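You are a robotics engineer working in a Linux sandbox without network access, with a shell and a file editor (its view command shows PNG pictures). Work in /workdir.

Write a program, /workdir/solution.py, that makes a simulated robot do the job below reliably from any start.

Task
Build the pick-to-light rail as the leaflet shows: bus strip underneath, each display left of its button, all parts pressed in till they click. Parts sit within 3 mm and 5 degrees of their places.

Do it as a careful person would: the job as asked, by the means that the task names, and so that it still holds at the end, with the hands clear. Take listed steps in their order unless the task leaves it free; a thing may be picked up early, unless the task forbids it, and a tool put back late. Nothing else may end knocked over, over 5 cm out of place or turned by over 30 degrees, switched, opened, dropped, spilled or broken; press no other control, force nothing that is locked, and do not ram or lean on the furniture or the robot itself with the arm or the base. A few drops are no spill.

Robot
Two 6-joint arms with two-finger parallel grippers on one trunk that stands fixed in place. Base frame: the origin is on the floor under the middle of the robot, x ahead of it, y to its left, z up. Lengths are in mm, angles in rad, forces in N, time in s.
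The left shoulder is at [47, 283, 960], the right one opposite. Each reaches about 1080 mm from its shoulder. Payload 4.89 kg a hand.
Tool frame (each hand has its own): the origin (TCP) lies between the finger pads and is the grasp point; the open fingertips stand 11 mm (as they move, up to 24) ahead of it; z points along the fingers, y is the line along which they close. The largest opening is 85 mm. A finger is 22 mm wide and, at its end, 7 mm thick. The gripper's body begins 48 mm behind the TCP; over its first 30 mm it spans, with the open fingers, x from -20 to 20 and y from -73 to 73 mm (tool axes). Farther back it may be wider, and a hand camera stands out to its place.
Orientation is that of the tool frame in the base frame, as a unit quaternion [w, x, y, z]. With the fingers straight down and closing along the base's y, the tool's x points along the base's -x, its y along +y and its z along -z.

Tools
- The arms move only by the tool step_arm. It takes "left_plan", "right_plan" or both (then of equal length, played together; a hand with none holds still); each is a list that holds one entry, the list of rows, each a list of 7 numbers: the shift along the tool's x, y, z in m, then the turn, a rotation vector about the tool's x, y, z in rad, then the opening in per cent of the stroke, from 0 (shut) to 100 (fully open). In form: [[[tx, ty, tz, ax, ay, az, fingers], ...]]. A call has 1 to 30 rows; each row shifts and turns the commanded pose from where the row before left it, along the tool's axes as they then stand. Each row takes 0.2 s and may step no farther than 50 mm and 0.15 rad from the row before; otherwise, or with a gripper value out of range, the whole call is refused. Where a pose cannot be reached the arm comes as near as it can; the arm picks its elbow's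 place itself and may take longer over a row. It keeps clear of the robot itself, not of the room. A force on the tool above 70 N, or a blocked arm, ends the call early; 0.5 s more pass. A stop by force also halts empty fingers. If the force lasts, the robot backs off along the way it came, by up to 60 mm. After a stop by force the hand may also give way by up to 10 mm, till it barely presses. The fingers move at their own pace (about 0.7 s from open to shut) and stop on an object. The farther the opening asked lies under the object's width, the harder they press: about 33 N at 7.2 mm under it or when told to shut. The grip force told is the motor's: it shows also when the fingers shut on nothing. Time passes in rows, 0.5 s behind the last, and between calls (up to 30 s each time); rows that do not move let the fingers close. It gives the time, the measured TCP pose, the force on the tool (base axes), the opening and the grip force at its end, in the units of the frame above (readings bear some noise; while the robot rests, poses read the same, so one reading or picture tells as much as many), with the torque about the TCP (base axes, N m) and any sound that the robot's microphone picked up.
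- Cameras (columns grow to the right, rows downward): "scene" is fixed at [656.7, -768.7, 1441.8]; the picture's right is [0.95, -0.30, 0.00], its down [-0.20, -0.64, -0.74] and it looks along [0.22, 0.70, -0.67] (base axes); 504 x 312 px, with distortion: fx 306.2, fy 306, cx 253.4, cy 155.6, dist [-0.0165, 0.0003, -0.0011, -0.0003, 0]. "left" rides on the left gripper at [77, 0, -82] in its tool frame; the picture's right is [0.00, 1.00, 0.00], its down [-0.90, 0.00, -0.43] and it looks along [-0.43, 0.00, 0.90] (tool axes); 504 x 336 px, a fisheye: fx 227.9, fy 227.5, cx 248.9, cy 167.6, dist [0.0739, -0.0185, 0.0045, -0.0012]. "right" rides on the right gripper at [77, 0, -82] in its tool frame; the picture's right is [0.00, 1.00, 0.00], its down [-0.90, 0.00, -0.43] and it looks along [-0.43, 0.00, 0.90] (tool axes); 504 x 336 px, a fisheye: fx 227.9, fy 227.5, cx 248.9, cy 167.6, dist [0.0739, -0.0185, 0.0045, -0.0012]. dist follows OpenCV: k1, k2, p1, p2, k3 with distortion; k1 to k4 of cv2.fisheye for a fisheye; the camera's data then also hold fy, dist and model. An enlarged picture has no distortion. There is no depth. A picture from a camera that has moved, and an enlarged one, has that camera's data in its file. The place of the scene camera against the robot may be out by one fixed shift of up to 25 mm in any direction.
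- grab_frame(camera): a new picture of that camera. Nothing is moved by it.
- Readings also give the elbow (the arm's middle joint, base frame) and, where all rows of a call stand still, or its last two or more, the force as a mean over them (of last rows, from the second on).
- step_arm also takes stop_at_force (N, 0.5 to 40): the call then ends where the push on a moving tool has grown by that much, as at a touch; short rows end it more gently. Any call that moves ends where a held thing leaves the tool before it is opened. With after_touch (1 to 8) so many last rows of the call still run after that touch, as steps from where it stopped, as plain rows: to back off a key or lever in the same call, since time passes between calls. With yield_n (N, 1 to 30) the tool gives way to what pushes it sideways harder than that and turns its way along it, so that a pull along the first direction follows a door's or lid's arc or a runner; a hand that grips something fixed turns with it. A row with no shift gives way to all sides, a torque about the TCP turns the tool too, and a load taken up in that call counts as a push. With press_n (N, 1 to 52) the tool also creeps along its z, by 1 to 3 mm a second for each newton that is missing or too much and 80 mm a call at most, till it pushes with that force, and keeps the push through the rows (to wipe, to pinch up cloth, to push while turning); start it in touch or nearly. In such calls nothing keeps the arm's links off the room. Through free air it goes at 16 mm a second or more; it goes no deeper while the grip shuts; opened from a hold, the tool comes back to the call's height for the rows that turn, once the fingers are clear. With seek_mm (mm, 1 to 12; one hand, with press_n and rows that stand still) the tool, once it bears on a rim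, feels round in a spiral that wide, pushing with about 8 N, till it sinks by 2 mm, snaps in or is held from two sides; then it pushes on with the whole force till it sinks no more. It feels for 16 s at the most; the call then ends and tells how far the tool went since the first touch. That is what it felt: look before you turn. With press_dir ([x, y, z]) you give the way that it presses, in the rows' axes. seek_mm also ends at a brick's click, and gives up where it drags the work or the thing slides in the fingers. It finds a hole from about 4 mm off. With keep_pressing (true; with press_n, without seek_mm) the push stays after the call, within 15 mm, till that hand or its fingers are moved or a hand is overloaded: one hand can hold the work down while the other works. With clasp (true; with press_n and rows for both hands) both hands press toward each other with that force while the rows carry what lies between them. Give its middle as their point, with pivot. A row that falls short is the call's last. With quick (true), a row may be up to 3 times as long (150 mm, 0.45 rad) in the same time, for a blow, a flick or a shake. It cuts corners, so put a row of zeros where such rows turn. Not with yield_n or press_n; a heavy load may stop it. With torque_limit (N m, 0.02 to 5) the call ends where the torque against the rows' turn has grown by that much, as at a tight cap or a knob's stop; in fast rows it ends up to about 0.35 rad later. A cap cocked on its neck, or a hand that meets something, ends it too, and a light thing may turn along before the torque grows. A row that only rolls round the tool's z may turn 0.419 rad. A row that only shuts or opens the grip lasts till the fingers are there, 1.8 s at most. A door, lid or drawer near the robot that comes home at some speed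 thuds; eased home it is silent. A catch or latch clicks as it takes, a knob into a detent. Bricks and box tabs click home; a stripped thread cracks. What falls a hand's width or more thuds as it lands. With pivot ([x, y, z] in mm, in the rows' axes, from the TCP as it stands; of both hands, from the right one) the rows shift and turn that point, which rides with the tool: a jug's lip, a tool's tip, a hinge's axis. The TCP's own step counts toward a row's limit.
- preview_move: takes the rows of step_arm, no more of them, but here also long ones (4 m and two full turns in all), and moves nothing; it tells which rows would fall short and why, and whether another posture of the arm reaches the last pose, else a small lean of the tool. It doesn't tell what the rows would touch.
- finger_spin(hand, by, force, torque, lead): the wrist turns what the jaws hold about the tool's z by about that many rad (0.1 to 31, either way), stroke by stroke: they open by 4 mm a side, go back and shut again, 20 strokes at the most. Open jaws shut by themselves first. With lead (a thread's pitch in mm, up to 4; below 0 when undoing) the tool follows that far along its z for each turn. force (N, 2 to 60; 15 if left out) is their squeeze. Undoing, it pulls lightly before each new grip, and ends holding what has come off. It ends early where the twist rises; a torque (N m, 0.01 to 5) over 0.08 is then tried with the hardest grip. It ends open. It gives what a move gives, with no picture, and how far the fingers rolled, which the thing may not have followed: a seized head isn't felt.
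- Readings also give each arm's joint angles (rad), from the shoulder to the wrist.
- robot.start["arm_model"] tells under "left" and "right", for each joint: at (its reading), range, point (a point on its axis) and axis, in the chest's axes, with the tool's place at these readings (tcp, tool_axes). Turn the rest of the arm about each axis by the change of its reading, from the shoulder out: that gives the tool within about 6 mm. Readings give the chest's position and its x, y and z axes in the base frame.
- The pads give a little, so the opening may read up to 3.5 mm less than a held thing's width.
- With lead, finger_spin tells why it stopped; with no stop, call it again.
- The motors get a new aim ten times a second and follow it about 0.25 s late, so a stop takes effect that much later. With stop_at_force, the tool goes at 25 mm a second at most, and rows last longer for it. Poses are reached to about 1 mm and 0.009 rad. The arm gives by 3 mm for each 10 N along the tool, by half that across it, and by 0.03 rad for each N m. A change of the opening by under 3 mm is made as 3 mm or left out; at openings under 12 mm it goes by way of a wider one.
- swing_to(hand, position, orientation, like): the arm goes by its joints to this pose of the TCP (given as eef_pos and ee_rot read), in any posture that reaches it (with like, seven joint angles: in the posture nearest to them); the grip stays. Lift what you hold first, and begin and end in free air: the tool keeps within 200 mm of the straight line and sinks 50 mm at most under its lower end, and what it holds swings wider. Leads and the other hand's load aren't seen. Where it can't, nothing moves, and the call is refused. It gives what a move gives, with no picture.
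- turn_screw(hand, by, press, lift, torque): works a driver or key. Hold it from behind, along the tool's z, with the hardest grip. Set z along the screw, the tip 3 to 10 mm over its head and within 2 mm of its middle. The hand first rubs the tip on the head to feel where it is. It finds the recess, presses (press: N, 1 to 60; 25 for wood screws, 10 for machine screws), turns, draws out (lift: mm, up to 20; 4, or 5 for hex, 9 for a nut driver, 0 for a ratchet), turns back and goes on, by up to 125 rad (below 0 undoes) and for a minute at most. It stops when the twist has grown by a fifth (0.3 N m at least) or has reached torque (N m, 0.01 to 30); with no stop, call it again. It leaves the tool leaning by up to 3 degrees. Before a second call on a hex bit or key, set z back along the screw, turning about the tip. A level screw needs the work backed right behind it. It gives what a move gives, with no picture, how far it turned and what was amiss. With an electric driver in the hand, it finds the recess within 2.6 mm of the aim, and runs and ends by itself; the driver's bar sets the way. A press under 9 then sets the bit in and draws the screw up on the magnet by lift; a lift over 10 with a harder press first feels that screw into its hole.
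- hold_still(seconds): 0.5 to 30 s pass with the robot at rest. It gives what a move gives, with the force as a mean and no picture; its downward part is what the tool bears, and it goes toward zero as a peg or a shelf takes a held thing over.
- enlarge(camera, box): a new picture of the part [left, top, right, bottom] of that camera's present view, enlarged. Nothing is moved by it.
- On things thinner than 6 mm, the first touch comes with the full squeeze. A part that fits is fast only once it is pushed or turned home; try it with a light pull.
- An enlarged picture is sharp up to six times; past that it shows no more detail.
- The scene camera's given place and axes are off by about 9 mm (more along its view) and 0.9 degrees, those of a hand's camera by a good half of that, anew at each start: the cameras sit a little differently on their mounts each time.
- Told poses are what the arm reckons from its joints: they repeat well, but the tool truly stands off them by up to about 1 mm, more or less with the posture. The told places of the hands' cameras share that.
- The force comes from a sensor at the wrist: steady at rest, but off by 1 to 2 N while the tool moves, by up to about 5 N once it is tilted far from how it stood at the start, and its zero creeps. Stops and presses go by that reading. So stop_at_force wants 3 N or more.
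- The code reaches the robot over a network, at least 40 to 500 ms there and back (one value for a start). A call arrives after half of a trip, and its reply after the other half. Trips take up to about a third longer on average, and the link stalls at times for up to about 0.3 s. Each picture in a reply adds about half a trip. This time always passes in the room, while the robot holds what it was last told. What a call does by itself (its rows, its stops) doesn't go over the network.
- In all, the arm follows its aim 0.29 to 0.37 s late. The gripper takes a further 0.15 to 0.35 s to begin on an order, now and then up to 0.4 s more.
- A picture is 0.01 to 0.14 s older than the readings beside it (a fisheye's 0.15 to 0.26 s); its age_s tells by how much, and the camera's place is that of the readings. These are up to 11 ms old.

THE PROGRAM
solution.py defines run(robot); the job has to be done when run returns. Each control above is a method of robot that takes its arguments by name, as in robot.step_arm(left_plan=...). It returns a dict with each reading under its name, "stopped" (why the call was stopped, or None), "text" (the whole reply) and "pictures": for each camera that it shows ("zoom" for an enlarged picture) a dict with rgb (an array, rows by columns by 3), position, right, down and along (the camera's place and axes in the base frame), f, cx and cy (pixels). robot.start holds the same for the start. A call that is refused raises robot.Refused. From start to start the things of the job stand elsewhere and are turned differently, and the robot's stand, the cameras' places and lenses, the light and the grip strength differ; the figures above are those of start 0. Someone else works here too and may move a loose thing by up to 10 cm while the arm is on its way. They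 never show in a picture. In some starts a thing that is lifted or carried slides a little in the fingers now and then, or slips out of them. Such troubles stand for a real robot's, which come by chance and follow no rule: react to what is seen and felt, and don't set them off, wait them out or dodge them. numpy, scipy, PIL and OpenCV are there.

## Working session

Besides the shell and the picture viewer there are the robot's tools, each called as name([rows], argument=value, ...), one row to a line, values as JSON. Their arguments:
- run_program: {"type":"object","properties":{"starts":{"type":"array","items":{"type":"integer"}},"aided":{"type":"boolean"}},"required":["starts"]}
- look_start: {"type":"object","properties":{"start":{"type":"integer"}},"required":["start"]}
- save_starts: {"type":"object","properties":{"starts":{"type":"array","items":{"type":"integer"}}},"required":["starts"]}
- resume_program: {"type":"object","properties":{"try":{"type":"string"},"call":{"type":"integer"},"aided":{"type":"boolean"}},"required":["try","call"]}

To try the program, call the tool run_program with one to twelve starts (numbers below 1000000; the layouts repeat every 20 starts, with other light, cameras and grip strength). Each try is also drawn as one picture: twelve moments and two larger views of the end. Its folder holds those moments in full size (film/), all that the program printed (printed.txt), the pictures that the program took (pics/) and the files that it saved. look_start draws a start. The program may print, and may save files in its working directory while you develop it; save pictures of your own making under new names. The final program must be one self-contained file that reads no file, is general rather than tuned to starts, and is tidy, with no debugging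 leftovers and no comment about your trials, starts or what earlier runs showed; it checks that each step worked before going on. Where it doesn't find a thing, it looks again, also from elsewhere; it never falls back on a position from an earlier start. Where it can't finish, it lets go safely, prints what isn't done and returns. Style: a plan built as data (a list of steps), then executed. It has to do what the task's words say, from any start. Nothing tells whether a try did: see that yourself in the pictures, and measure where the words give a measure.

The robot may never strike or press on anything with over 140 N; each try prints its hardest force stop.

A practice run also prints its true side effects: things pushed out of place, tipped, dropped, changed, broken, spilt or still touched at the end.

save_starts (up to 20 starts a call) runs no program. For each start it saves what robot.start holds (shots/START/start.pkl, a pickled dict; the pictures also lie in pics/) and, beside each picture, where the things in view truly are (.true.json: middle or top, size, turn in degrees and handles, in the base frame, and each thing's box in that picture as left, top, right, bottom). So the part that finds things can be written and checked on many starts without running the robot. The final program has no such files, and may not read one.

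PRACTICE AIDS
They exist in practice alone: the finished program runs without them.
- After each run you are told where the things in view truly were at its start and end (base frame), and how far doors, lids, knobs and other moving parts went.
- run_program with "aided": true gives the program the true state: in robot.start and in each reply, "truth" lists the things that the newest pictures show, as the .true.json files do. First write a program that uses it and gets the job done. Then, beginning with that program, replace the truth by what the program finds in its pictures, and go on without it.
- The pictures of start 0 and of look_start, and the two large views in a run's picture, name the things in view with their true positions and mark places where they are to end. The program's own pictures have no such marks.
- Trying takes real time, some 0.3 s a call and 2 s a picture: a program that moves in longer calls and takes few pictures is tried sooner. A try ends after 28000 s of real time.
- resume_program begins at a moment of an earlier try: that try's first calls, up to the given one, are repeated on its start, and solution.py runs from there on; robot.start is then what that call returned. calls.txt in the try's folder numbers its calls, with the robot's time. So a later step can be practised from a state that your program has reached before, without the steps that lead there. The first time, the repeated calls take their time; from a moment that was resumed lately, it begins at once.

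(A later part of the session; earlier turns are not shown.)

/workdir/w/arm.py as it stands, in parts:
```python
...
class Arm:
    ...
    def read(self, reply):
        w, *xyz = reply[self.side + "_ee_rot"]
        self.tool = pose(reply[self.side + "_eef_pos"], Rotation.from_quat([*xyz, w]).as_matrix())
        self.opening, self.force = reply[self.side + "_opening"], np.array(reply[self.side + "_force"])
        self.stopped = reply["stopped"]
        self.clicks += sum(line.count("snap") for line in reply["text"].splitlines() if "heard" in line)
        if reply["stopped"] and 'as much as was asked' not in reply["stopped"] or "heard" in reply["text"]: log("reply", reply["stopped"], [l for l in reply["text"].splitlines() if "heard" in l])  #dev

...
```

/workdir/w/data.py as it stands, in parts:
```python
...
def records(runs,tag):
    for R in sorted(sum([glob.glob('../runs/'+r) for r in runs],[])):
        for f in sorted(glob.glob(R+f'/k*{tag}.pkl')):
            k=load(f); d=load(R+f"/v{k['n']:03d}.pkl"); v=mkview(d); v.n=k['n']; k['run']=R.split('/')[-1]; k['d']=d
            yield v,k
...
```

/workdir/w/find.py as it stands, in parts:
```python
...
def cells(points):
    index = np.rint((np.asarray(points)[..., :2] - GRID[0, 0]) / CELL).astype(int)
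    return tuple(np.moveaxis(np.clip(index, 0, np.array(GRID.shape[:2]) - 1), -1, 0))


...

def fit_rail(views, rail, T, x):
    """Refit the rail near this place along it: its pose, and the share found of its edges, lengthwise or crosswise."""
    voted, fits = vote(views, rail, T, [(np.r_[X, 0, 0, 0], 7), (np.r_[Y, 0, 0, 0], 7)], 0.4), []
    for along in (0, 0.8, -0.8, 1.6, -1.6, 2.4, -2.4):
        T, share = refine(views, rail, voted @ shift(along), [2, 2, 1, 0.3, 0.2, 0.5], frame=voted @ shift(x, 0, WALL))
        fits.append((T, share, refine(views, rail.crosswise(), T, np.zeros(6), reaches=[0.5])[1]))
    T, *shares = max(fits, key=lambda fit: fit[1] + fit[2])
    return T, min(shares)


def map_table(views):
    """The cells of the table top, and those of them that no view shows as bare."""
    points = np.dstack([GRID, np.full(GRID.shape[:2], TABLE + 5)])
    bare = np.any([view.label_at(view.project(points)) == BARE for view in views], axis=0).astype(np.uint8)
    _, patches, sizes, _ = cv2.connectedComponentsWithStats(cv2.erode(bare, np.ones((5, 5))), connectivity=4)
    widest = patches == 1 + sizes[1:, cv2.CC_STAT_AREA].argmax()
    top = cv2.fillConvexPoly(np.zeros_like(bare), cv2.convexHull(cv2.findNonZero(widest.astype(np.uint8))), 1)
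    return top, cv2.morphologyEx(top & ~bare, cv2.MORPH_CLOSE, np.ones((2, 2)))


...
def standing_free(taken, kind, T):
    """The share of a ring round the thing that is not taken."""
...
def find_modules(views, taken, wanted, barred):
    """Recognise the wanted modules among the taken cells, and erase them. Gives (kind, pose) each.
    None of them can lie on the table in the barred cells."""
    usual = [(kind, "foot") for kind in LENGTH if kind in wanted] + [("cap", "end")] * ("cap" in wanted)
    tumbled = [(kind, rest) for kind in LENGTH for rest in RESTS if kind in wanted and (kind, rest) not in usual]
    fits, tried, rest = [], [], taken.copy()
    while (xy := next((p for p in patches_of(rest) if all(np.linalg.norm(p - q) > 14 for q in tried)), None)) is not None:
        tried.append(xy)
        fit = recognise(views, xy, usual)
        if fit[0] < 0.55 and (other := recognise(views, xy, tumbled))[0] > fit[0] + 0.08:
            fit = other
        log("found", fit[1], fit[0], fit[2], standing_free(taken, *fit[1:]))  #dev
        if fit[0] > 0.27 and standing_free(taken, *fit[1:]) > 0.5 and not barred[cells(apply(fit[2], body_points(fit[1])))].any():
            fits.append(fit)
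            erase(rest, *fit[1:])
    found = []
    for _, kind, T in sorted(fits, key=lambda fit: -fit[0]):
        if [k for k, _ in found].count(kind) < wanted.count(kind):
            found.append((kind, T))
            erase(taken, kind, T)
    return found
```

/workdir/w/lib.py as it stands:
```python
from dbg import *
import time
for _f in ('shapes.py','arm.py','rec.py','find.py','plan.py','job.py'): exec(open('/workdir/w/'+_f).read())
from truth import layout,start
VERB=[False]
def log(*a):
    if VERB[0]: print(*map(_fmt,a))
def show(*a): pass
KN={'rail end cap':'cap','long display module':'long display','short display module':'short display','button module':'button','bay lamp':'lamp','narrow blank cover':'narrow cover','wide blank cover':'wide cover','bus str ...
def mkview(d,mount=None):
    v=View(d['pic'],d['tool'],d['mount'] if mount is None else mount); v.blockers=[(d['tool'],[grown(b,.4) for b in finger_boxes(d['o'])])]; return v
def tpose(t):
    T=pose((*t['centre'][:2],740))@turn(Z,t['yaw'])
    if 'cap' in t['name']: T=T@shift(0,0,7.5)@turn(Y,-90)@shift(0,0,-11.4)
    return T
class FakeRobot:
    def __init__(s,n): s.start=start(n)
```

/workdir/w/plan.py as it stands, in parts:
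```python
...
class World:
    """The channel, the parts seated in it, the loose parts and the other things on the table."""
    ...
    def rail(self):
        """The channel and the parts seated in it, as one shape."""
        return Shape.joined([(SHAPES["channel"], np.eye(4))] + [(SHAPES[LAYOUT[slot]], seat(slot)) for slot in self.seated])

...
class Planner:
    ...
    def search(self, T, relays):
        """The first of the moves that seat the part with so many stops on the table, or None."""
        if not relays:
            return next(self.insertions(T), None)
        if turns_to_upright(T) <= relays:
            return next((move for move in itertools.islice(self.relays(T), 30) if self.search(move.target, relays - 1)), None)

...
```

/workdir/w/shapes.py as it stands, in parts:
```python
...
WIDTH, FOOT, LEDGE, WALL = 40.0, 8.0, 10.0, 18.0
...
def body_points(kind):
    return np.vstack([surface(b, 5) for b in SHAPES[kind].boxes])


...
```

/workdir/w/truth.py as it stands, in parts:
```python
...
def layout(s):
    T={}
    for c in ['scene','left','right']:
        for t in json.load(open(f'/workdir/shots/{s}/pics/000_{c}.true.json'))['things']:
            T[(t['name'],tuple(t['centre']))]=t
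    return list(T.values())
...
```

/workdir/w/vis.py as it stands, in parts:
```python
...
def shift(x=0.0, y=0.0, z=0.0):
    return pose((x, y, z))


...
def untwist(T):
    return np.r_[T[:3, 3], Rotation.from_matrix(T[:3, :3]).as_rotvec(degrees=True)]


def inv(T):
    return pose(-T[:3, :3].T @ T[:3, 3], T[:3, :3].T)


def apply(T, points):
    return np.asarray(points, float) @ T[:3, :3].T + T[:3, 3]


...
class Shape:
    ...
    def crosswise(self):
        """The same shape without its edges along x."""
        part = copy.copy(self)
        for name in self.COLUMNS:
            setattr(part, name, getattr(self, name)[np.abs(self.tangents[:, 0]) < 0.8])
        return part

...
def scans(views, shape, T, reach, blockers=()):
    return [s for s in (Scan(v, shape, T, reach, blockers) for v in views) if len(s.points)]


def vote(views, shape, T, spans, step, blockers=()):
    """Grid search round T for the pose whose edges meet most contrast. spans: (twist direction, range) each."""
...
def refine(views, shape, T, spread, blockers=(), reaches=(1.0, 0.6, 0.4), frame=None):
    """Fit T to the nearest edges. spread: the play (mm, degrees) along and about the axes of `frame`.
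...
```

```bash
cd /workdir; cat w/plan.py
```

```text
# ---------------------------------------------------------------- what is where, and how to move it

HOVER = 38.0
PAD = np.array([(x, 0, -z) for x in range(-10, 11) for z in range(1, 30) if abs(x) - z < 8])
PITCHES = (0, 10, -10, 20, -20, 30, -30, 38, -38, 45, -45, 52, -52, 59, 66)


class Setback(Exception):
    """A step did not go as expected; it is tried again after a fresh look at the table."""


@dataclass(eq=False)
class Part:
    kind: str
    pose: np.ndarray
    moved: bool = False


@dataclass
class Move:
    """One pick and place: the tool's pose at the pick, the part's pose in the tool, and its pose at the end."""
    arm: Arm
    width: float
    opening: int
    grasp: np.ndarray
    hold: np.ndarray
    target: np.ndarray
    final: bool = False


def raised(T, by):
    return shift(z=by) @ T


def seat(slot):
    """Pose of a seated part in the channel's frame."""
    return shift(z=GROOVE_FLOOR) if LAYOUT[slot] == "strip" else shift(POCKETS[slot], 0, LEDGE)


def turns_to_upright(T):
    return round(1 - T[2, 2])


def grasps(kind, T, offset=0.0, lowest=None):
    """Ways to hold a resting part: (closing axis in the part's frame, width, pitch, tool pose, part in the tool).
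    The pads sit off its middle by the offset and reach down to `lowest`, or else to just above its foot."""
    head = grown(SHAPES[kind].boxes[0], INSET)
    lowest = lowest or max(apply(T, corners(head))[:, 2].min() + (7.5 if kind == "strip" else 1.8), TABLE + 2.5)
    for pitch, axis, side in itertools.product(PITCHES, (1, 0, 2), (1, -1)):
        width, middle = np.ptp(head[:, axis]), head.mean(0)
        if axis == 2:
            width = max(b[1, 2] for b in SHAPES[kind].boxes)
            middle[2] = width / 2
        if abs(T[2, axis]) < 0.2 and width < 70:
            along = unit(np.cross(side * T[:3, axis], Z))
            tool = hand_pose(apply(T, middle) + offset * along, heading(along), pitch) @ shift(z=6 - finger_reach(width - 2))
            heel = apply(tool, [(x, 0, finger_reach(width - 2) - 3) for x in (-8, 8)])[:, 2].min() - 3
            tool = raised(tool, lowest - heel)
            yield axis, width, pitch, tool, inv(tool) @ T


def contact(kind, width, hold):
    """The area (square mm) with which a pad bears on the part's head."""
    head, points = SHAPES[kind].boxes[0], apply(inv(hold) @ shift(z=finger_reach(width)), PAD)
    return np.all((points > head[0]) & (points < head[1]), axis=1).sum()


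def awkward_grasps(kind, T):
    """Holds for a part that is hard to get at, the firmest first: by an end or the rim, then askew so that the pads turn it."""
    ways = itertools.product(range(-36, 37, 3), (TABLE + 2.5, None, TABLE + WALL + 1))
    found = [(contact(kind, grasp[1], grasp[4]), grasp) for way in ways for grasp in grasps(kind, T, *way)]
    found = [grasp for area, grasp in sorted(found, key=lambda entry: -entry[0]) if area > 40]
    for skew, (axis, width, pitch, tool, hold) in itertools.product((0, 2, -2, 4, -4, 8, -8, 15, -15, 24, -24), found):
        pinch = pose(apply(tool, (0, 0, finger_reach(width) - 6)))
        yield axis, width, pitch, pinch @ turn(Z, skew) @ inv(pinch) @ tool, hold


def heights_of_others(taken):
    """What is not part of the kit is taken to rise backwards from its front edge, as the leaflets do."""
    solid = cv2.morphologyEx(taken, cv2.MORPH_OPEN, np.ones((5, 5)))
    depth = np.cumsum(solid, axis=0) * CELL
    return (TABLE + ((solid > 0) | (depth > 80)) * np.clip(2 * depth + 4, 25, 280)).astype(np.float32)


class World:
    """The channel, the parts seated in it, the loose parts and the other things on the table."""

    def __init__(self, arms):
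        self.arms, self.channel, self.seated, self.loose = arms, None, [], []
        self.table_top, self.others = None, np.full(GRID.shape[:2], TABLE, np.float32)

    def update(self, views):
        """Work out afresh what lies where from views of the whole table."""
        self.table_top, taken = map_table(views)
        channel, share = find_channel(views, taken, self.rail())
        log("channel", channel, share)  #dev
        if share < 0.4:
            raise Setback("the channel was not found")
        self.channel, self.loose = channel, []
        if LAYOUT.index("strip") not in self.seated:
            T, share = find_strip(views, taken)
            log("strip", T, share)  #dev
            if share > 0.45:
                self.loose.append(Part("strip", T))
                erase(taken, "strip", T)
        taken &= ~self.along_rail(8)
        wanted = [kind for slot, kind in enumerate(LAYOUT) if slot not in self.seated and kind != "strip"]
        self.loose += [Part(kind, T) for kind, T in find_modules(views, taken, wanted, self.along_rail(-3))]
        self.others = np.minimum(heights_of_others(taken), np.where(self.along_rail(55), TABLE + 45, np.inf), dtype=np.float32)

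    def along_rail(self, margin):
        """The cells that the channel covers, with a margin."""
        ground = grown(box((-HALF_RAIL, HALF_RAIL), (-WIDTH / 2, WIDTH / 2), (0, 0)), margin)
        return cv2.fillConvexPoly(np.zeros_like(self.table_top), outline_cells(self.channel, ground), 1)

    def misses(self, kind):
        """Whether a part of this kind is neither seated nor seen lying about."""
        return [*(part.kind for part in self.loose), *(LAYOUT[slot] for slot in self.seated)].count(kind) < LAYOUT.count(kind)

    def next_move(self, slot):
        """The part to handle next for this slot and its move; a neighbour is shifted if it blocks the way."""
        place = apply(self.channel, (POCKETS[slot], 0, 0))
        parts = sorted((p for p in self.loose if p.kind == LAYOUT[slot]),
                       key=lambda p: (not p.moved, np.linalg.norm(p.pose[:3, 3] - place)))
        for part in parts:
            if move := Planner(self, part, slot).next_move(part.pose):
                part.moved = True
                return part, move
        near = [p.pose[:3, 3] for p in parts] + [place]
        gaps = {p: min(np.linalg.norm(p.pose[:3, 3] - q) for q in near) for p in self.loose if p not in parts and not p.moved}
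        for other in sorted(gaps, key=gaps.get) if parts else ():
            if gaps[other] < 110 and (move := next(Planner(self, other, None).relays(other.pose), None)):
                other.moved = True
                return other, move
        raise Setback(f"the {LAYOUT[slot]} cannot be reached" if parts else f"no {LAYOUT[slot]} was found")

    def rail(self):
        """The channel and the parts seated in it, as one shape."""
        return Shape.joined([(SHAPES["channel"], np.eye(4))] + [(SHAPES[LAYOUT[slot]], seat(slot)) for slot in self.seated])

    def kit_heights(self, without=None):
        """How high the kit reaches over each cell, with a margin round loose parts."""
        blocks = [(part.pose, grown(b, 2)) for part in self.loose if part is not without for b in SHAPES[part.kind].boxes]
        if self.channel is not None:
            blocks += [(self.channel, box((-HALF_RAIL, HALF_RAIL), (-20, 20), (0, WALL - 1)))]
            blocks += [(self.channel @ seat(slot), grown(b, (0, -2, 0))) for slot in self.seated for b in SHAPES[LAYOUT[slot]].boxes]
        heights = np.zeros_like(self.others)
        for T, b in sorted(blocks, key=lambda block: apply(block[0], corners(block[1]))[:, 2].max()):
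            cv2.fillConvexPoly(heights, outline_cells(T, b), apply(T, corners(b))[:, 2].max())
        return heights

    def heights(self, without=None):
        return np.maximum(self.kit_heights(without), self.others)

    def free_spots(self, heights):
        """Well spread places on the table with room round them, the best first."""
        room = cv2.distanceTransform(self.table_top & (heights <= TABLE), cv2.DIST_L2, 5) * CELL
        far = np.max([np.linalg.norm(GRID - arm.base[:2], axis=2) for arm in self.arms], axis=0)
        merit = np.where(room > 28, np.minimum(room, 60) - 0.15 * np.maximum(far, 800), -np.inf)
        spots = []
        while len(spots) < 24 and np.isfinite(merit.max()):
            spots.append(GRID.reshape(-1, 2)[merit.argmax()])
            merit[np.linalg.norm(GRID - spots[-1], axis=2) < 45] = -np.inf
        return spots


def overlap(heights, points):
    """How far the points would have to rise to clear everything under them."""
    return (heights[cells(points)] - points[:, 2]).max()


class Planner:
    """Finds the picks and places that take one part to its seat."""

    def __init__(self, world, part, slot):
        self.world, self.kind, self.slot = world, part.kind, slot
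        self.heights = world.heights(without=part)
        self.spots = world.free_spots(self.heights)

    def fits(self, arm, tool, opening, awkward=False):
        spare, graze = (3.0, 3.0) if awkward else (8.0, 0.0)
        return (arm.reaches(tool, spare) and arm.reaches(raised(tool, HOVER), spare)
                and overlap(self.heights, apply(tool, hand_points(opening))) < graze)

    def opening(self, arm, tool, width, awkward=False):
        """The opening with which the hand gets round the part, or None."""
        return next((int(width + play) for play in (14, 8) if self.fits(arm, tool, int(width + play), awkward)), None)

    def insertions(self, T):
        if turns_to_upright(T):
            return
        strip, place = self.kind == "strip", self.world.channel @ seat(self.slot)
        outward = np.sign(POCKETS[self.slot]) * place[:3, 0]
        flips = (0,) if strip or "display" in self.kind else (0, 180)
        moves = []
        for (axis, width, pitch, _, hold), flip, arm in itertools.product(grasps(self.kind, T), flips, self.world.arms):
            if axis == (0 if strip else 1) and abs(pitch) <= 30:
                target = place @ turn(Z, flip)
                end = pose(outward * (4.5 if self.kind == "cap" else 0)) @ target @ inv(hold)
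                tool = T @ inv(target) @ end
                opening = self.fits(arm, end, int(width + 6)) and self.opening(arm, tool, width)
                if opening:
                    view_of_rail = self.kind == "cap" and end[:3, 0] @ outward > 0
                    swing = abs(arm.posture(end)[3] - arm.posture(tool)[3])
                    cost = abs(pitch) + (pitch < 0) + 5 * view_of_rail + swing / 60 + arm.posture(end)[0] / 200
                    moves.append((cost, Move(arm, width, opening, tool, inv(tool) @ T, target, True)))
        yield from (move for _, move in sorted(moves, key=lambda entry: entry[0]))

    def holds(self, T, awkward):
        """The grasps that an arm can get at: (arm, width, opening, tool pose, part in the tool, pitch)."""
        options = itertools.product((awkward_grasps if awkward else grasps)(self.kind, T), self.world.arms)
        for (_, width, pitch, tool, hold), arm in options:
            span = width + 30 * np.linalg.norm((tool @ hold - T)[:3, :3], 2)
            if opening := self.opening(arm, tool, min(round(span), STROKE - 14), awkward):
                yield arm, width, opening, tool, hold, pitch

    def relays(self, T, awkward=False):
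        """Moves to a free spot on the table; those that turn the part towards upright come first."""
        holds, body = list(itertools.islice(self.holds(T, awkward), 3 if awkward else 60)), body_points(self.kind)
        for tipping, spot in itertools.product((True, False) if turns_to_upright(T) and not awkward else (False,), self.spots):
            for (arm, width, opening, tool, hold, pitch), yaw in itertools.product(holds, (0, 45, -45, 90, -90, 135, -135, 180)):
                if tipping and not 38 <= abs(pitch) <= 52:
                    continue
                tipped = turn(Z, yaw) @ turn(tool[:3, 1], -90 * np.sign(pitch) * tipping) @ tool @ hold
                if tipping and tipped[2, 2] < T[2, 2] + (0.5 if self.kind != "long display" else -0.5):
                    continue
                points = apply(tipped, body)
                target = shift(*(spot - points.mean(0)[:2]), TABLE + INSET - points[:, 2].min()) @ tipped
                if self.fits(arm, target @ inv(hold), int(width + 8)) and overlap(self.heights, apply(raised(target, 1), body)) < 0:
                    yield Move(arm, width, opening, tool, hold, target)
                    break

    def search(self, T, relays):
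        """The first of the moves that seat the part with so many stops on the table, or None."""
        if not relays:
            return next(self.insertions(T), None)
        if turns_to_upright(T) <= relays:
            return next((move for move in itertools.islice(self.relays(T), 30) if self.search(move.target, relays - 1)), None)

    def next_move(self, T):
        move = next(filter(None, (self.search(T, relays) for relays in range(3 + (turns_to_upright(T) > 0)))), None)
        if move or next(self.relays(T), None):
            return move
        return next(self.relays(T, awkward=True), None)
```

```bash
cd /workdir; cat w/job.py; cat w/tr.py; cat w/data.py; cat w/lg.py
```

```text
# ---------------------------------------------------------------- doing the job

# Where the hands stand to look over the table (x, change of y, z); each new survey takes the next of these.
STANDPOINTS = ((820, 0, 1040), (790, -70, 1020), (810, 60, 1030))
NUDGES = ((0, 0), (0, 0), (0.8, 0), (-0.8, 0), (0, 0.8), (0, -0.8))
# Where the fingertips push on a part, clear of its knob: place along the rail, opening, turn of the hand.
PUSH = {"long display": (-12, 0, 0), "short display": (-12, 0, 90), "button": (0, 29, 0), "lamp": (0, 35, 0),
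        "cap": (0, 0, 90), "narrow cover": (0, 0, 90), "wide cover": (0, 0, 90)}


@dataclass
class Load:
    """A held part, the move that it is making, and its pose in the tool frame."""
    part: Part
    move: Move
    pose: np.ndarray


def window(middle, half):
    return corners(box(*[(m - half, m + half) for m in middle[:2]], (middle[2], middle[2])))


class Job:
    def __init__(self, robot):
        self.arms = [Arm(robot, side) for side in ("left", "right")]
        self.world = World(self.arms)
        self.standpoints = itertools.cycle(STANDPOINTS)
        self.load = None
        self.left_behind = None     # kind and place of a part that left the hand and is not known to be home

    # ---- moving about

    def park(self, arms=None):
        for arm in self.arms if arms is None else arms:
            home = hand_pose((480, 560 * arm.sign, 1040))
            if np.abs(arm.aim - home).max() > 5:
                self.travel(arm, home)

    def use(self, arm, opening):
        self.park([other for other in self.arms if other is not arm])
        arm.grip = opening

    def travel(self, arm, goal):
        """Go to the goal, low but clear of everything."""
        load, start, points = self.load, arm.aim, hand_points(int(max(arm.grip, arm.opening)))
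        if load:
            points = np.vstack([points, apply(load.pose, body_points(load.part.kind))])
        heights = self.world.heights(without=load and load.part)

        def drawn_in(T, limit):
            out = np.array([min(T[0, 3], limit), T[1, 3]]) - arm.base[:2]
            xy = arm.base[:2] + out * min(1, 830 / np.linalg.norm(out))
            return hand_pose((*xy, T[2, 3]), heading(T[:3, 1]) - 90)

        routes = [[goal]] + [[drawn_in(start, x), drawn_in(goal, x), goal] for x in (860, 760, 680, 620)]
        for ceiling, route in itertools.product((110, 400), routes):
            level = max(T[2, 3] + overlap(heights, apply(T, points)) for T in arm.path(route, 10)) + 12
            way = [raised(T, max(level - T[2, 3], 0)) for T in [start, *route]]
            if level < TABLE + ceiling and all(arm.reaches(T, 0) for T in arm.path(way)[2:]):
                way = way[int(level <= start[2, 3]):] + [goal] * int(level > goal[2, 3])
                log("travel", arm.side, len(route), level - TABLE)  #dev
                if not arm.move(*way):
                    log("stopped at", start, arm.tool, goal, arm.opening)  #dev
                    raise Setback(f"the arm was stopped on its way: {arm.stopped}")
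                return
        raise Setback("there is no clear way for the arm")

    def over_rail(self, point, turns):
        """An arm and a pose for its hand with the shut fingertips at this point of the channel's frame."""
        heights, channel = self.world.heights(), self.world.channel
        arms = sorted(self.arms, key=lambda arm: arm.aim[0, 3] < 520)
        for pitch, arm, yaw in itertools.product(PITCHES[:7], arms, turns):
            tool = hand_pose(apply(channel, point), heading(channel[:3, 0]) + yaw, pitch) @ shift(z=-finger_reach(0))
            if arm.reaches(tool) and arm.reaches(raised(tool, 60)) and overlap(heights, apply(raised(tool, 28), hand_points(0))) < 0:
                return arm, tool
        raise Setback("the rail is out of reach")

    # ---- looking

    def survey(self):
        """Look over the whole table with both hands and work out what lies where."""
        views, (near, aside, height) = [], next(self.standpoints)
        for arm in sorted(self.arms, key=lambda arm: arm.aim[0, 3] < 520):
            self.use(arm, STROKE)
            mine = []
            for y in (110, 330, 550):
                self.travel(arm, hand_pose((near, (y + aside) * arm.sign, height), -90 * arm.sign))
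                arm.calibrated = arm.calibrated or arm.calibrate() > 0.9
                mine += [arm.look(window((x, y * arm.sign, TABLE), 160)) for x in (730, 940)]
            arm.table_tint = np.median([view.tints()[::8, ::8] for view in mine], axis=(0, 1, 2))[:2]
            for view in mine:
                view.pose = view.tool @ arm.mount
                view.classify(arm.table_tint)
            views += mine
        self.world.update(views)

    def see_in_hand(self):
        """Measure how the held part sits between the fingers."""
        load = self.load
        arm, shape = load.move.arm, SHAPES[load.part.kind]
        self.check_grip()
        view = arm.look(apply(arm.tool @ load.pose, corners(grown(shape.boxes[0], 12))))
        view.classify(arm.table_tint)
        T, share = fit_held(view, shape, view.tool @ load.pose)
        E = view.tool @ load.pose; pads = pose(apply(E, shape.boxes[0].mean(0)), view.tool[:3, :3]); log("in hand", load.part.kind, share, untwist(inv(pads) @ T @ inv(E) @ pads)); show(view, (shape, T)); keep(view, "hand", load.part.kind, E, T)  #dev
        if share < 0.45:
            raise Setback(f"the {load.part.kind} was not seen in the hand")
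        load.pose = inv(view.tool) @ T

    def see_rail(self, arm, slot, half, kind, T):
        """Refit the channel's pose near this slot, past a part at T. Gives the view and that pose."""
        world, x = self.world, POCKETS[slot]
        view = arm.look(window(apply(world.channel, (x, 0, WALL)), half))
        view.blockers.append((T, [grown(b, 1.5) for b in SHAPES[kind].boxes]))
        channel, share = fit_rail([view], world.rail(), world.channel, x)
        log("rail", share, untwist(inv(world.channel @ shift(x)) @ channel @ shift(x))); show(view, (world.rail(), channel)); keep(view, "rail", list(world.seated), world.channel, channel)  #dev
        if share < 0.33:
            raise Setback("the channel is no longer where it was")
        world.channel = shift(*apply(channel, (x, 0, 0))[:2], TABLE) @ turn(Z, heading(channel[:3, 0])) @ shift(-x)
        return view, channel

    def seen_home(self, arm, slot):
        """Whether the part in this slot is seen to sit right down in its seat."""
        kind, shape = LAYOUT[slot], SHAPES[LAYOUT[slot]]
        view, channel = self.see_rail(arm, slot, 50 + LENGTH[kind] / 2, kind, self.world.channel @ seat(slot))
        view.blockers[-1] = channel, self.world.rail().boxes
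        T = vote([view], shape, channel @ seat(slot) @ shift(z=3), [(np.r_[Z, 0, 0, 0], 5)], 0.3)
        middle = pose(shape.boxes[0].mean(0))
        T, share = refine([view], shape, T, [0.4, 0.4, 3, 2, 2, 1], frame=T @ middle)
        error = untwist(inv(channel @ seat(slot) @ middle) @ T @ middle)
        log("seat", kind, share, error); show(view, (shape, T)); keep(view, "seat", kind, channel @ seat(slot), T)  #dev
        return share > 0.65 and np.abs(error).max() < (1.5 if kind == "strip" else 0.8)

    # ---- handling

    def check_grip(self):
        if self.load.move.arm.opening < self.load.move.width - 6:
            raise Setback(f"the {self.load.part.kind} has slipped out of the fingers")

    def pick(self, part, move):
        arm, shape = move.arm, SHAPES[part.kind]
        self.use(arm, move.opening)
        self.travel(arm, raised(move.grasp, HOVER))
        view = arm.look(window(apply(part.pose, shape.boxes[0].mean(0)), 58))
        view.classify(arm.table_tint)
        T, _ = fit_flat([view], shape, part.pose, 8, 4)
        T, share = refine([view], shape, T, [2, 2, 1, 0.3, 0.3, 2], frame=pose(apply(T, shape.boxes[0].mean(0))))
        match = colour_match([view], shape, T)[0]
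        log("pick", part.kind, arm.side, share, match, untwist(inv(part.pose) @ T)); show(view, (shape, T)); keep(view, "pick", part.kind, part.pose, T)  #dev
        if share < 0.5 or match < 0.2:
            raise Setback(f"the {part.kind} is no longer where it was")
        grasp, part.pose = T @ inv(part.pose) @ move.grasp, T
        arm.move(raised(grasp, 26), step=15)
        if not arm.move(grasp, step=5, stop_at_force=8):
            raise Setback(f"the fingers met something beside the {part.kind}")
        arm.set_grip(0)
        log("gripped", arm.opening - move.width, arm.force, untwist(inv(grasp) @ arm.tool))  #dev
        if not -5 < arm.opening - move.width < 2:
            raise Setback(f"the {part.kind} was not gripped")
        held = inv(arm.tool) @ grasp @ move.hold
        self.load = Load(part, move, shift(y=-apply(held, shape.boxes[0].mean(0))[1]) @ held)

    def let_go(self, arm, opening, rise=30):
        self.load = None
        arm.set_grip(min(opening, STROKE))
        arm.move(raised(arm.aim, rise), step=15)

    def set_down(self, target):
        load, arm = self.load, self.load.move.arm
        self.travel(arm, raised(target @ inv(load.pose), 15))
        self.see_in_hand()
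        end = target @ inv(load.pose)
        arm.move(raised(end, 8), step=10)
        arm.move(raised(end, -7), step=2, stop_at_force=4)
        log("set down", bool(arm.stopped), untwist(inv(target) @ arm.tool @ load.pose))  #dev
        if arm.tool[2, 3] > end[2, 3] + 5:
            raise Setback(f"something is in the way of the {load.part.kind}")
        load.part.pose = target
        self.let_go(arm, load.move.width + 8)

    def insert(self, slot):
        """Lower the held part into its pocket, press it and let go. True if it clicked."""
        load, world = self.load, self.world
        arm, kind = load.move.arm, load.part.kind
        seated = inv(world.channel) @ load.move.target
        for nudge in NUDGES:
            self.travel(arm, raised(world.channel @ seated @ inv(load.pose), 28))
            self.see_in_hand()
            _, channel = self.see_rail(arm, slot, 130 if kind == "strip" else 75, kind, arm.tool @ load.pose)
            end, clicks = channel @ shift(*nudge) @ seated @ inv(load.pose), arm.clicks
            arm.move(raised(end, 18), step=10)
            arm.move(raised(end, -3), step=2.5, stop_at_force=5)
            log("touch", bool(arm.stopped), untwist(inv(end @ load.pose) @ arm.tool @ load.pose))  #dev
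            self.check_grip()
            arm.press(10 if kind == "strip" else 26)
            log("press", 26, arm.clicks - clicks, arm.force, untwist(inv(end @ load.pose) @ arm.tool @ load.pose))  #dev
            # Beside a narrow cover the pads may land on its neighbours, which by then hold it in line.
            if arm.clicks > clicks or arm.tool[2, 3] - end[2, 3] < {"strip": 2.5, "narrow cover": 13.5}.get(kind, 6):
                self.left_behind = kind, arm.tool[:3, 3]
                world.loose.remove(load.part)
                self.let_go(arm, load.move.width + 7)
                return arm.clicks > clicks
        raise Setback(f"the {kind} does not go into its pocket")

    def push_home(self, slot):
        """Press a part that stands in its pocket with the fingertips. True if it clicked or is seen to be home."""
        kind = LAYOUT[slot]
        along, opening, yaw = PUSH[kind]
        point = POCKETS[slot] + along, 0, LEDGE + TOP[kind]
        arm, tool = self.over_rail(point, (yaw, yaw + 180))
        self.use(arm, 50)
        self.travel(arm, raised(tool, HOVER))
        _, channel = self.see_rail(arm, slot, 50 + LENGTH[kind] / 2, kind, self.world.channel @ seat(slot) @ shift(z=2))
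        end, clicks = pose(apply(channel, point), tool[:3, :3]) @ shift(z=-finger_reach(opening)), arm.clicks
        arm.set_grip(opening)
        touched = not arm.move(raised(end, 14), step=5, stop_at_force=5) or not arm.move(raised(end, -3), step=2.5, stop_at_force=5)
        log("push touch", arm.tool[2, 3] - end[2, 3], touched)  #dev
        for force in (40, 50):
            if touched and arm.clicks == clicks and arm.tool[2, 3] < end[2, 3] + 9:
                arm.press(force)
                log("pushed", arm.clicks - clicks, arm.tool[2, 3] - end[2, 3])  #dev
        arm.move(raised(arm.aim, HOVER), step=15)
        arm.set_grip(50)
        return arm.clicks > clicks or touched and self.seen_home(arm, slot)

    def comb(self, near):
        """Feel for a stray part near this place on the rail, by shutting the fingers across it just above what
        belongs there. Gives the arm that has got hold of one, or None."""
        world = self.world
        heights, local = world.kit_heights(), apply(inv(world.channel), np.dstack([GRID, world.others]))
        stations = [x for x in (*POCKETS, *(near + np.arange(-108, 109, 18))) if abs(x - near) < 110 and abs(x) < HALF_RAIL + 20]
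        for x in sorted(stations, key=lambda x: abs(x - near)):
            beside = local[(np.abs(local[..., 0] - x) < 11) & (np.abs(local[..., 1]) < 70) & (local[..., 2] > 0), 1]
            y = np.median(beside) - 12 * np.sign(np.median(beside)) if len(beside) else 0
            swath = (np.abs(local[..., 0] - x) < 12) & (np.abs(local[..., 1] - y) < 48)
            arm, tool = self.over_rail((x, y, max(heights[swath].max() - TABLE, WALL) + 2.5), (0, 180))
            self.use(arm, STROKE)
            self.travel(arm, raised(tool, 45))
            arm.move(raised(tool, 10 * abs(tool[2, 0])), step=5, stop_at_force=5)
            arm.set_grip(0)
            log("comb", x, y, tool, arm.tool[2, 3] - tool[2, 3], arm.opening, arm.force)  #dev
            if arm.opening > 5:
                return arm
            arm.move(raised(arm.aim, 45), step=15)

    def put_aside(self, arm):
        """Lift a part that is held anyhow and lower it on to a free spot of the table."""
        world = self.world
        arm.move(raised(arm.aim, 60), step=10)
        spots = [pose((*spot, TABLE + 20), arm.aim[:3, :3]) for spot in world.free_spots(world.heights())]
        spot = next((T for T in spots if arm.reaches(T) and arm.reaches(raised(T, 90))), None)
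        if spot is None:
            raise Setback("there is no room on the table")
        self.travel(arm, raised(spot, 90))
        arm.move(spot, step=4, stop_at_force=4)
        log("put aside", arm.tool, arm.opening, arm.stopped)  #dev
        self.let_go(arm, arm.opening + 25, 60)

    def reclaim(self, slot):
        """Deal with a part that has gone missing at the rail. True if it could be pushed home where it stood."""
        kind, place = self.left_behind
        x, y, _ = apply(inv(self.world.channel), place)
        if kind == "strip" or not self.world.misses(kind) or abs(y) > 130:
            return False
        if kind == LAYOUT[slot] and abs(x - POCKETS[slot]) < 60 and self.push_home(slot):
            return True
        arm = self.comb(x)
        if not arm:
            raise Setback(f"the {kind} was not found again")
        self.put_aside(arm)
        self.survey()
        if self.world.misses(kind):
            raise Setback(f"the {kind} was not found again")
        return False

    def fit(self, slot):
        """Take the part for this slot to its seat, by way of the table where it needs another grip."""
        kind = LAYOUT[slot]
        if not (self.left_behind and self.reclaim(slot)):
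            while True:
                part, move = self.world.next_move(slot)
                log("move", part.kind, slot, move.arm.side, move.final, move.opening, move.grasp, move.target)  #dev
                self.pick(part, move)
                if move.final:
                    break
                self.set_down(move.target)
            if not (self.insert(slot) or (self.seen_home(move.arm, slot) if kind == "strip" else self.push_home(slot))):
                raise Setback(f"the {kind} is not home")
        self.world.seated.append(slot)
        self.left_behind = None

    def recover(self):
        """Put back what is still held, open the hands and lift them clear."""
        load = self.load
        if load:
            self.left_behind = load.part.kind, load.move.arm.tool[:3, 3]
            with contextlib.suppress(Setback):
                load.move.arm.set_grip(0)
                self.check_grip()
                self.set_down(load.part.pose)
        self.load = None
        for arm in self.arms:
            if arm.aim[2, 3] < TABLE + 120:
                self.let_go(arm, max(arm.opening + 8, 30), HOVER)


# The leaflet's order: strip, displays, lamp and buttons, then caps and covers.
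ORDER = ["strip", "long display", "short display", "lamp", "button", "cap", "wide cover", "narrow cover"]
PLAN = ([("find the channel and the parts", Job.survey, ())]
        + [(f"fit the {kind} in place {slot + 1} from the arrow", Job.fit, (slot,))
           for kind in ORDER for slot in range(len(LAYOUT)) if LAYOUT[slot] == kind]
        + [("take the hands clear", Job.park, ())])
ATTEMPTS = 7


def carry_out(robot, job, step):
    """Try one step of the plan, with a fresh look at the table after each setback. True if it got done."""
    name, action, arguments = step
    for attempt in range(ATTEMPTS):
        try:
            if attempt and action is Job.fit:
                job.survey()
            action(job, *arguments)
            return True
        except (Setback, robot.Refused) as setback:
            print(f"{name}: {setback}")
            log("SETBACK", name, setback)  #dev
            job.recover()
    return False


def run(robot):
    job = Job(robot)
    for index, step in enumerate(PLAN):
        if not carry_out(robot, job, step):
            print("Not done:", "; ".join(name for name, _, _ in PLAN[index:-1]))
            carry_out(robot, job, PLAN[-1])
            return
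    print("The rail is built.")
from data import *
import sys
rng=np.random.default_rng(0); out={}; F=[]
for v,k in records(sys.argv[2:],'rail'):
    w=World([]); w.seated=list(k['kind']); v.blockers=k['blockers']; tag=k['d']['tag']
    if tag!='insert': continue
    rail=w.rail(); mid=apply(inv(k['T']),v.tool[:3,3])[0]; R=[]
    for it in range(3):
        T0=k['T0']@shift(*(rng.uniform(-3,3,2)*(it>0)))
        if 'fit_rail' in globals(): T,share=fit_rail([v],rail,T0,mid)
        else:
            T=vote([v],rail,T0,[(np.eye(6)[0],5),(np.eye(6)[1],5)],0.4); T,share=refine([v],rail,T,[2,2,1,.3,.2,.5],frame=T@shift(mid,0,WALL))
        R.append([*untwist(inv(k['T0']@shift(mid,0,WALL))@T@shift(mid,0,WALL))[:3],share])
    for sh in (rng.uniform(15,80)*rng.choice([-1,1]),): F.append(fit_rail([v],rail,k['T0']@shift(sh),mid)[1])
    tr=[t for t in k['d']['truth'] or [] if 'channel' in t['name']]
    out[k['run'],k['n']]=np.array(R),len(w.seated)
pickle.dump(out,open(sys.argv[1],'wb'))
A=np.array([r for r,_ in out.values()]); print(len(A),'share',np.percentile(A[:,:,3],[0,1,5,50]).round(2),'|dx|',np.percentile(abs(A[:,0,0]),[50,90,99,100]).round(2))
for key,(r,n) in out.items():
    if np.ptp(r[:,:2],axis=0).max()>.4 or abs(r[0,0])>2.2 or r[:,3].min()<.45: print(key,n,r[:,0],r[:,1],r[:,3])
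print('false',np.percentile(F,[50,75,90,95,100]).round(2))
from lib import *
def records(runs,tag):
    for R in sorted(sum([glob.glob('../runs/'+r) for r in runs],[])):
        for f in sorted(glob.glob(R+f'/k*{tag}.pkl')):
            k=load(f); d=load(R+f"/v{k['n']:03d}.pkl"); v=mkview(d); v.n=k['n']; k['run']=R.split('/')[-1]; k['d']=d
            yield v,k
_t={}
def tint(run,side):
    if (run,side) not in _t:
        D=[load(f'../runs/{run}/v{i:03d}.pkl') for i in range(14)]
        _t[run,side]=np.median([mkview(d).tints()[::8,::8] for d in D if d['side']==side and d['tag']!='calibrate'],axis=(0,1,2))[:2]
    return _t[run,side]
import re,sys
t=open(sys.argv[1]+'/log.txt').read()
skip=sys.argv[2].split(',') if len(sys.argv)>2 else []
for l in re.split(r'\n(?= *\d+\.\d v)',t):
    w=l.split()
    if not w or w[2] in skip: continue
    m=re.findall(r'(?:sound|heard|click|thud)[^\n]*',l.split('\n',1)[1]) if '\n' in l.strip() else []
    l0=re.sub(r'stopped in row \d+ \(\w+ hand\): the force on the tool changed[^[]*','FORCE ',l.split('\n')[0]); print(re.sub(r' clock: \S+','',l0)[:260].strip(),*m[:1])
```

```bash
cd /workdir/w; python - <<'E'
s=open('find.py').read()
a=s.index('def fit_rail'); b=s.index('def map_table')
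s=s[:a]+'''def fit_rail(views, rail, T, x):
    """Refit the rail near this place along it: its pose, and the share found of its edges, lengthwise or crosswise."""
    cross, fits = rail.crosswise(), []
    for aside in (2, 7):
        voted = vote(views, rail, T, [(np.r_[X, 0, 0, 0], 7), (np.r_[Y, 0, 0, 0], aside)], 0.4)
        for along in (0, 0.8, -0.8, 1.6, -1.6, 2.4, -2.4):
            fit, share = refine(views, rail, voted @ shift(along), [2, 2, 1, 0.3, 0.2, 0.5], frame=voted @ shift(x, 0, WALL))
            fits.append((fit, share, refine(views, cross, fit, np.zeros(6), reaches=[0.5])[1]))
    T, *shares = max(fits, key=lambda fit: fit[1] + fit[2])
    in_sight = sum(len(scan.points) for scan in scans(views, cross, T, 0.5))
    return T, min(shares) if in_sight >= 20 else shares[0]


'''+s[b:]
s=s.replace('''        if fit[0] > 0.27 and standing_free(taken, *fit[1:]) > 0.5 and not barred[cells(apply(fit[2], body_points(fit[1])))].any():
''','''        free = standing_free(taken, *fit[1:])
        if fit[0] > 0.27 and free > 0.5 and not barred[cells(apply(fit[2], body_points(fit[1])))].any():
''')
open('find.py','w').write(s)
E
cat lib.py; grep -h found ../runs/01[5-8]*/log.txt | awk '{q=$(NF-7); f=$NF; print}' | python -c "
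import sys,re
R=[]
for l in sys.stdin:
    m=re.search(r'found (.*?) (-?[\d.]+) <(\S+) (\S+) (\S+)\|(.*?)> (\S+)',l)
    if m: R.append((m[1],float(m[2]),float(m[3]),float(m[4]),float(m[5]),float(m[7])))
A=[r for r in R if r[1]>.27 and r[5]>.5]
print(len(R),len(A))
for r in sorted(A,key=lambda r:r[1]*r[5])[:40]: print(r, round(r[1]*r[5],2))
"; nproc
```

```text
from dbg import *
import time
for _f in ('shapes.py','arm.py','rec.py','find.py','plan.py','job.py'): exec(open('/workdir/w/'+_f).read())
from truth import layout,start
VERB=[False]
def log(*a):
    if VERB[0]: print(*map(_fmt,a))
def show(*a): pass
KN={'rail end cap':'cap','long display module':'long display','short display module':'short display','button module':'button','bay lamp':'lamp','narrow blank cover':'narrow cover','wide blank cover':'wide cover','bus strip':'strip','light rail channel':'channel'}
def mkview(d,mount=None):
    v=View(d['pic'],d['tool'],d['mount'] if mount is None else mount); v.blockers=[(d['tool'],[grown(b,.4) for b in finger_boxes(d['o'])])]; return v
def tpose(t):
    T=pose((*t['centre'][:2],740))@turn(Z,t['yaw'])
    if 'cap' in t['name']: T=T@shift(0,0,7.5)@turn(Y,-90)@shift(0,0,-11.4)
    return T
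class FakeRobot:
    def __init__(s,n): s.start=start(n)
200 173
('wide cover', 0.28, 1145.1, 168.3, 740.0, 0.72) 0.2
('wide cover', 0.44, 990.3, 249.9, 740.0, 0.57) 0.25
('wide cover', 0.36, 1164.2, 161.6, 740.0, 0.83) 0.3
('lamp', 0.39, 776.2, 496.7, 740.0, 0.99) 0.39
('lamp', 0.4, 717.4, 224.9, 740.0, 1.0) 0.4
('lamp', 0.42, 717.4, 225.3, 740.0, 1.0) 0.42
('lamp', 0.43, 717.5, 225.1, 740.0, 1.0) 0.43
('lamp', 0.44, 717.6, 225.3, 740.0, 1.0) 0.44
('lamp', 0.45, 717.5, 225.2, 740.0, 1.0) 0.45
('wide cover', 0.48, 912.5, 1.7, 740.0, 0.94) 0.45
('button', 0.46, 815.5, 439.5, 740.0, 1.0) 0.46
('button', 0.46, 638.6, -78.2, 740.0, 1.0) 0.46
('narrow cover', 0.59, 1063.8, 80.6, 740.0, 0.78) 0.46
('lamp', 0.5, 638.7, 287.9, 740.0, 0.93) 0.47
('button', 0.48, 638.5, -78.1, 740.0, 0.99) 0.48
('lamp', 0.52, 638.9, 287.7, 740.0, 0.92) 0.48
('lamp', 0.5, 776.1, 496.7, 740.0, 0.97) 0.48
('button', 0.49, 650.2, -220.3, 740.0, 1.0) 0.49
('wide cover', 0.51, 912.6, 2.3, 740.0, 0.97) 0.49
('lamp', 0.53, 659.0, 335.8, 740.0, 0.95) 0.5
('lamp', 0.52, 925.0, 383.2, 740.0, 1.0) 0.52
('wide cover', 0.53, 977.6, 59.9, 740.0, 0.99) 0.52
('short display', 0.58, 956.4, -104.6, 740.0, 0.93) 0.54
('lamp', 0.54, 944.9, 272.1, 740.0, 1.0) 0.54
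('lamp', 0.54, 645.6, 433.7, 740.0, 1.0) 0.54
('narrow cover', 0.56, 953.1, 239.0, 740.0, 1.0) 0.56
('narrow cover', 0.56, 953.6, 239.2, 740.0, 1.0) 0.56
('narrow cover', 0.56, 757.5, -65.4, 740.0, 1.0) 0.56
('cap', 0.56, 912.2, 170.9, 747.5, 1.0) 0.56
('long display', 0.59, 944.4, -396.9, 740.0, 0.95) 0.56
('wide cover', 0.57, 977.7, 59.5, 740.0, 0.99) 0.56
('short display', 0.57, 786.4, 304.3, 740.0, 1.0) 0.57
('long display', 0.57, 882.6, 39.1, 740.0, 1.0) 0.57
('narrow cover', 0.57, 757.4, -15.3, 740.0, 1.0) 0.57
('short display', 0.59, 953.3, 176.0, 740.0, 0.97) 0.57
('short display', 0.62, 956.5, -103.9, 740.0, 0.93) 0.58
('narrow cover', 0.58, 953.6, 239.7, 740.0, 1.0) 0.58
('narrow cover', 0.58, 953.5, 239.4, 740.0, 1.0) 0.58
('lamp', 0.58, 951.7, 161.7, 740.0, 1.0) 0.58
('button', 0.58, 646.9, -398.4, 740.0, 1.0) 0.58
2
```

```bash
cd /workdir/w; grep "found wide cover 0.44" ../runs/01[5-8]*/log.txt | cut -c1-150; grep "found narrow cover 0.59 <1063" ../runs/01[5-8]*/log.txt | cut -c1-150; python - <<'E'
from lib import *
mx=[]
for s in range(20):
    L=layout(s)
    L=L.values() if isinstance(L,dict) else L
    mx.append(max(t['centre'][0] for t in L if t['name'] in KN or any(k in t['name'] for k in KN)))
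print(np.round(mx))
E
```

```text
../runs/018_start17/log.txt:  30.9 v013 found wide cover 0.44 <990.3 249.9 740.0|170.4 -0.0 -0.0> 0.57
../runs/018_start5/log.txt:  32.1 v013 found narrow cover 0.59 <1063.8 80.6 740.0|106.4 -0.0 -0.0> 0.78
[1038.  944.  961.  989.  964. 1064.  964.  967.  983.  967.  968. 1026. 1007. 1016. 1000.  953.  993.  979.  986.  988.]
```

```bash
cd /workdir/w; grep -E "found|channel|strip <" ../runs/018_start17/log.txt | head -20 | cut -c1-130; python - <<'E'
from lib import *
L=layout(17)
L=L.values() if isinstance(L,dict) else L
for t in L: print(t['name'],np.round(t['centre']),t.get('yaw'))
E
```

```text
  30.9 v013 channel <816.3 98.9 740.0|-80.4 -0.0 0.0> 0.96
  30.9 v013 strip <713.1 98.8 740.0|-90.0 -0.0 0.0> 0.88
  30.9 v013 found lamp 0.53 <659.0 335.8 740.0|177.3 0.0 0.0> 0.95
  30.9 v013 found long display 0.60 <883.9 -265.5 740.0|-136.0 -0.0 0.0> 0.98
  30.9 v013 found short display 0.67 <640.1 -30.4 740.0|134.9 0.0 -0.0> 1.00
  30.9 v013 found short display 0.80 <651.4 240.5 740.0|-40.7 -0.0 0.0> 1.00
  30.9 v013 found button 0.75 <978.6 -7.2 740.0|155.5 0.0 -0.0> 1.00
  30.9 v013 found button 0.82 <737.9 428.3 740.0|45.6 -0.0 0.0> 1.00
  30.9 v013 found wide cover 0.98 <922.1 328.8 740.0|42.3 0.0 -0.0> 0.99
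  30.9 v013 found wide cover 0.66 <965.9 126.7 740.0|24.9 0.0 -0.0> 1.00
  30.9 v013 found narrow cover 0.65 <929.6 -79.1 740.0|42.1 0.0 0.0> 0.96
  30.9 v013 found cap 0.76 <801.6 -202.3 747.5|-85.2 -90.0 0.0> 1.00
  30.9 v013 found cap 0.67 <927.0 198.2 747.5|48.8 -90.0 0.0> 1.00
  30.9 v013 found narrow cover 0.68 <861.6 451.4 740.0|167.8 0.0 -0.0> 1.00
  30.9 v013 found wide cover 0.36 <1164.2 161.6 740.0|170.3 0.0 0.0> 0.83
  30.9 v013 found wide cover 0.44 <990.3 249.9 740.0|170.4 -0.0 -0.0> 0.57
  30.9 v013 found wide cover 0.37 <999.8 280.1 740.0|81.6 0.0 0.0> 0.32
light rail channel [817.  99. 749.] -80.0
bus strip [713. 100. 754.] -90.0
rail end cap [ 801. -191.  748.] -85.0
long display module [ 884. -265.  751.] -136.0
narrow blank cover [862. 452. 749.] 168.0
short display module [652. 242. 751.] -41.0
wide blank cover [967. 127. 749.] -155.0
button module [979.  -7. 751.] -24.0
narrow blank cover [930. -79. 749.] 42.0
short display module [640. -30. 751.] 135.0
wide blank cover [923. 328. 749.] 42.0
button module [738. 429. 751.] 45.0
bay lamp [659. 336. 757.] 177.0
rail end cap [920. 190. 748.] 49.0
```

```bash
cd /workdir/w; python - <<'E'
s=open('find.py').read()
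s=s.replace('''        free = standing_free(taken, *fit[1:])
        if fit[0] > 0.27 and free > 0.5 and not barred''','''        if fit[0] * standing_free(taken, *fit[1:]) > 0.32 and not barred''')
open('find.py','w').write(s)
E
cat > tr2.py <<'E'
from data import *
import sys
for v,k in records(sys.argv[1:],'rail'):
    w=World([]); w.seated=list(k['kind']); v.blockers=k['blockers']; tag=k['d']['tag']
    rail=w.rail(); mid=apply(inv(k['T']),v.tool[:3,3])[0]
    t=time.time(); T,share=fit_rail([v],rail,k['T0'],mid); t=time.time()-t
    n=sum(len(s.points) for s in scans([v],rail.crosswise(),T,.5))
    print(k['run'],k['n'],tag,len(w.seated),untwist(inv(k['T0']@shift(mid,0,WALL))@T@shift(mid,0,WALL))[:3].round(1),round(share,2),n,round(t,1))
E
python tr2.py 018_start9 > /tmp/a9.txt & python tr2.py 018_start17 > /tmp/a17.txt; wait; cat /tmp/a9.txt /tmp/a17.txt
```

```text
018_start9 16 insert 0 [-0.3 -0.  -1. ] 0.91 49 0.5
018_start9 17 see_seat 0 [ 0.  -0.4 -0.9] 1.0 20 0.4
018_start9 35 insert 1 [-1.4  0.5 -0.6] 0.82 38 0.7
018_start9 36 see_seat 1 [ 0.  -1.6 -1.2] 0.76 58 0.8
018_start9 39 insert 2 [-0.2  0.  -0.9] 0.86 86 0.8
018_start9 40 see_seat 2 [-0.5 -1.4 -1.3] 0.76 135 0.9
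018_start9 45 insert 3 [ 0.1  1.6 -1. ] 0.84 36 1.0
018_start9 46 see_seat 3 [ 0.9 -1.3 -1.1] 0.89 36 1.1
018_start9 49 insert 4 [ 0.9 -0.  -1. ] 0.79 114 1.2
018_start9 50 see_seat 4 [ 0.2 -0.9 -0.9] 0.71 87 1.1
018_start9 53 insert 5 [ 0.4 -1.6 -0.9] 0.79 107 1.3
018_start9 54 see_seat 5 [-0.5 -0.8 -1.2] 0.83 81 1.3
018_start9 57 insert 6 [-0.2  1.7 -1.2] 0.82 142 1.5
018_start9 58 see_seat 6 [-0.1 -0.5 -1.1] 0.7 137 1.5
018_start9 65 insert 7 [-0.2 -2.  -1.1] 0.77 43 1.6
018_start9 66 see_seat 7 [-0.  -0.9 -1.3] 1.0 0 1.5
018_start9 71 insert 8 [ 0.7  2.4 -1.1] 0.51 95 1.7
018_start9 72 see_seat 8 [ 0.  -0.9 -1.3] 1.0 0 1.5
018_start9 75 insert 9 [ 0.1 -2.2 -1.5] 0.78 158 1.8
018_start9 76 see_seat 9 [-0.  -0.4 -1.3] 0.68 174 1.8
018_start9 79 insert 10 [-0.5  1.4 -1.2] 0.71 140 2.0
018_start9 80 see_seat 10 [ 0.  -1.1 -0.8] 0.83 126 2.0
018_start9 83 insert 11 [ 0.5 -1.4 -1.3] 0.88 115 2.1
018_start9 84 see_seat 11 [-0.3 -0.8 -1.1] 0.68 65 2.1
018_start9 87 insert 12 [ 0.6 -0.1 -1.8] 0.67 160 2.2
018_start9 88 see_seat 12 [ 0.  -0.3 -0.7] 0.52 67 2.2
018_start9 89 see_seat 12 [1.8 0.1 0.1] 0.48 102 2.1
018_start17 16 insert 0 [-0.6 -0.1 -0. ] 0.93 47 0.5
018_start17 17 see_seat 0 [0.2 0.  0.1] 1.0 20 0.4
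018_start17 22 insert 1 [ 0.5  0.8 -0. ] 0.79 38 0.6
018_start17 23 see_seat 1 [-0.2 -1.2 -0.1] 0.73 59 0.7
018_start17 26 insert 2 [ 0.  -0.2 -0.3] 0.93 55 0.9
018_start17 27 see_seat 2 [-0.2 -0.5 -0.3] 0.93 69 0.9
018_start17 30 insert 3 [-0.8  0.  -0.2] 0.92 30 1.0
018_start17 31 see_seat 3 [-0.7 -0.8  0.1] 0.95 36 1.1
018_start17 34 insert 4 [ 1.3 -0.6 -0.5] 0.9 52 1.2
018_start17 35 see_seat 4 [-0.5 -0.4 -0.2] 0.93 18 1.1
018_start17 38 insert 5 [ 0.4  0.4 -0.1] 0.92 111 1.5
018_start17 39 see_seat 5 [-0.5 -0.1  0. ] 0.71 175 1.4
018_start17 42 insert 6 [-1.2 -0.1 -0.5] 0.93 98 1.4
018_start17 43 see_seat 6 [-0.  -0.6 -0.1] 0.8 100 1.4
018_start17 48 insert 7 [-0.3  0.6 -0.6] 0.88 68 1.5
018_start17 49 see_seat 7 [ 0.6 -0.9 -0.5] 0.89 19 1.5
018_start17 54 insert 8 [ 1.1 -0.7 -0.6] 0.81 81 1.7
018_start17 55 see_seat 8 [ 0.  -1.  -0.8] 1.0 21 1.6
018_start17 58 insert 9 [-0.  -0.2 -0.4] 0.58 149 1.8
018_start17 59 see_seat 9 [-0.5 -0.9 -0.7] 0.8 119 1.8
018_start17 62 insert 10 [-0.9 -0.2 -0.5] 0.82 136 1.9
018_start17 63 see_seat 10 [-0.1  0.  -0.3] 0.92 122 1.9
018_start17 66 insert 11 [ 0.4  0.3 -0.4] 0.82 122 2.0
018_start17 67 see_seat 11 [ 0.4 -0.3 -0.1] 0.82 67 2.1
018_start17 68 see_seat 11 [-0.3 -0.7 -0. ] 0.76 67 2.0
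018_start17 71 insert 12 [-0.1 -0.4 -0.4] 0.82 212 2.2
018_start17 72 see_seat 12 [-0.5 -4.5 -1. ] 0.56 110 2.2
018_start17 73 see_seat 12 [0.1 1.1 0.1] 0.61 91 2.1
```

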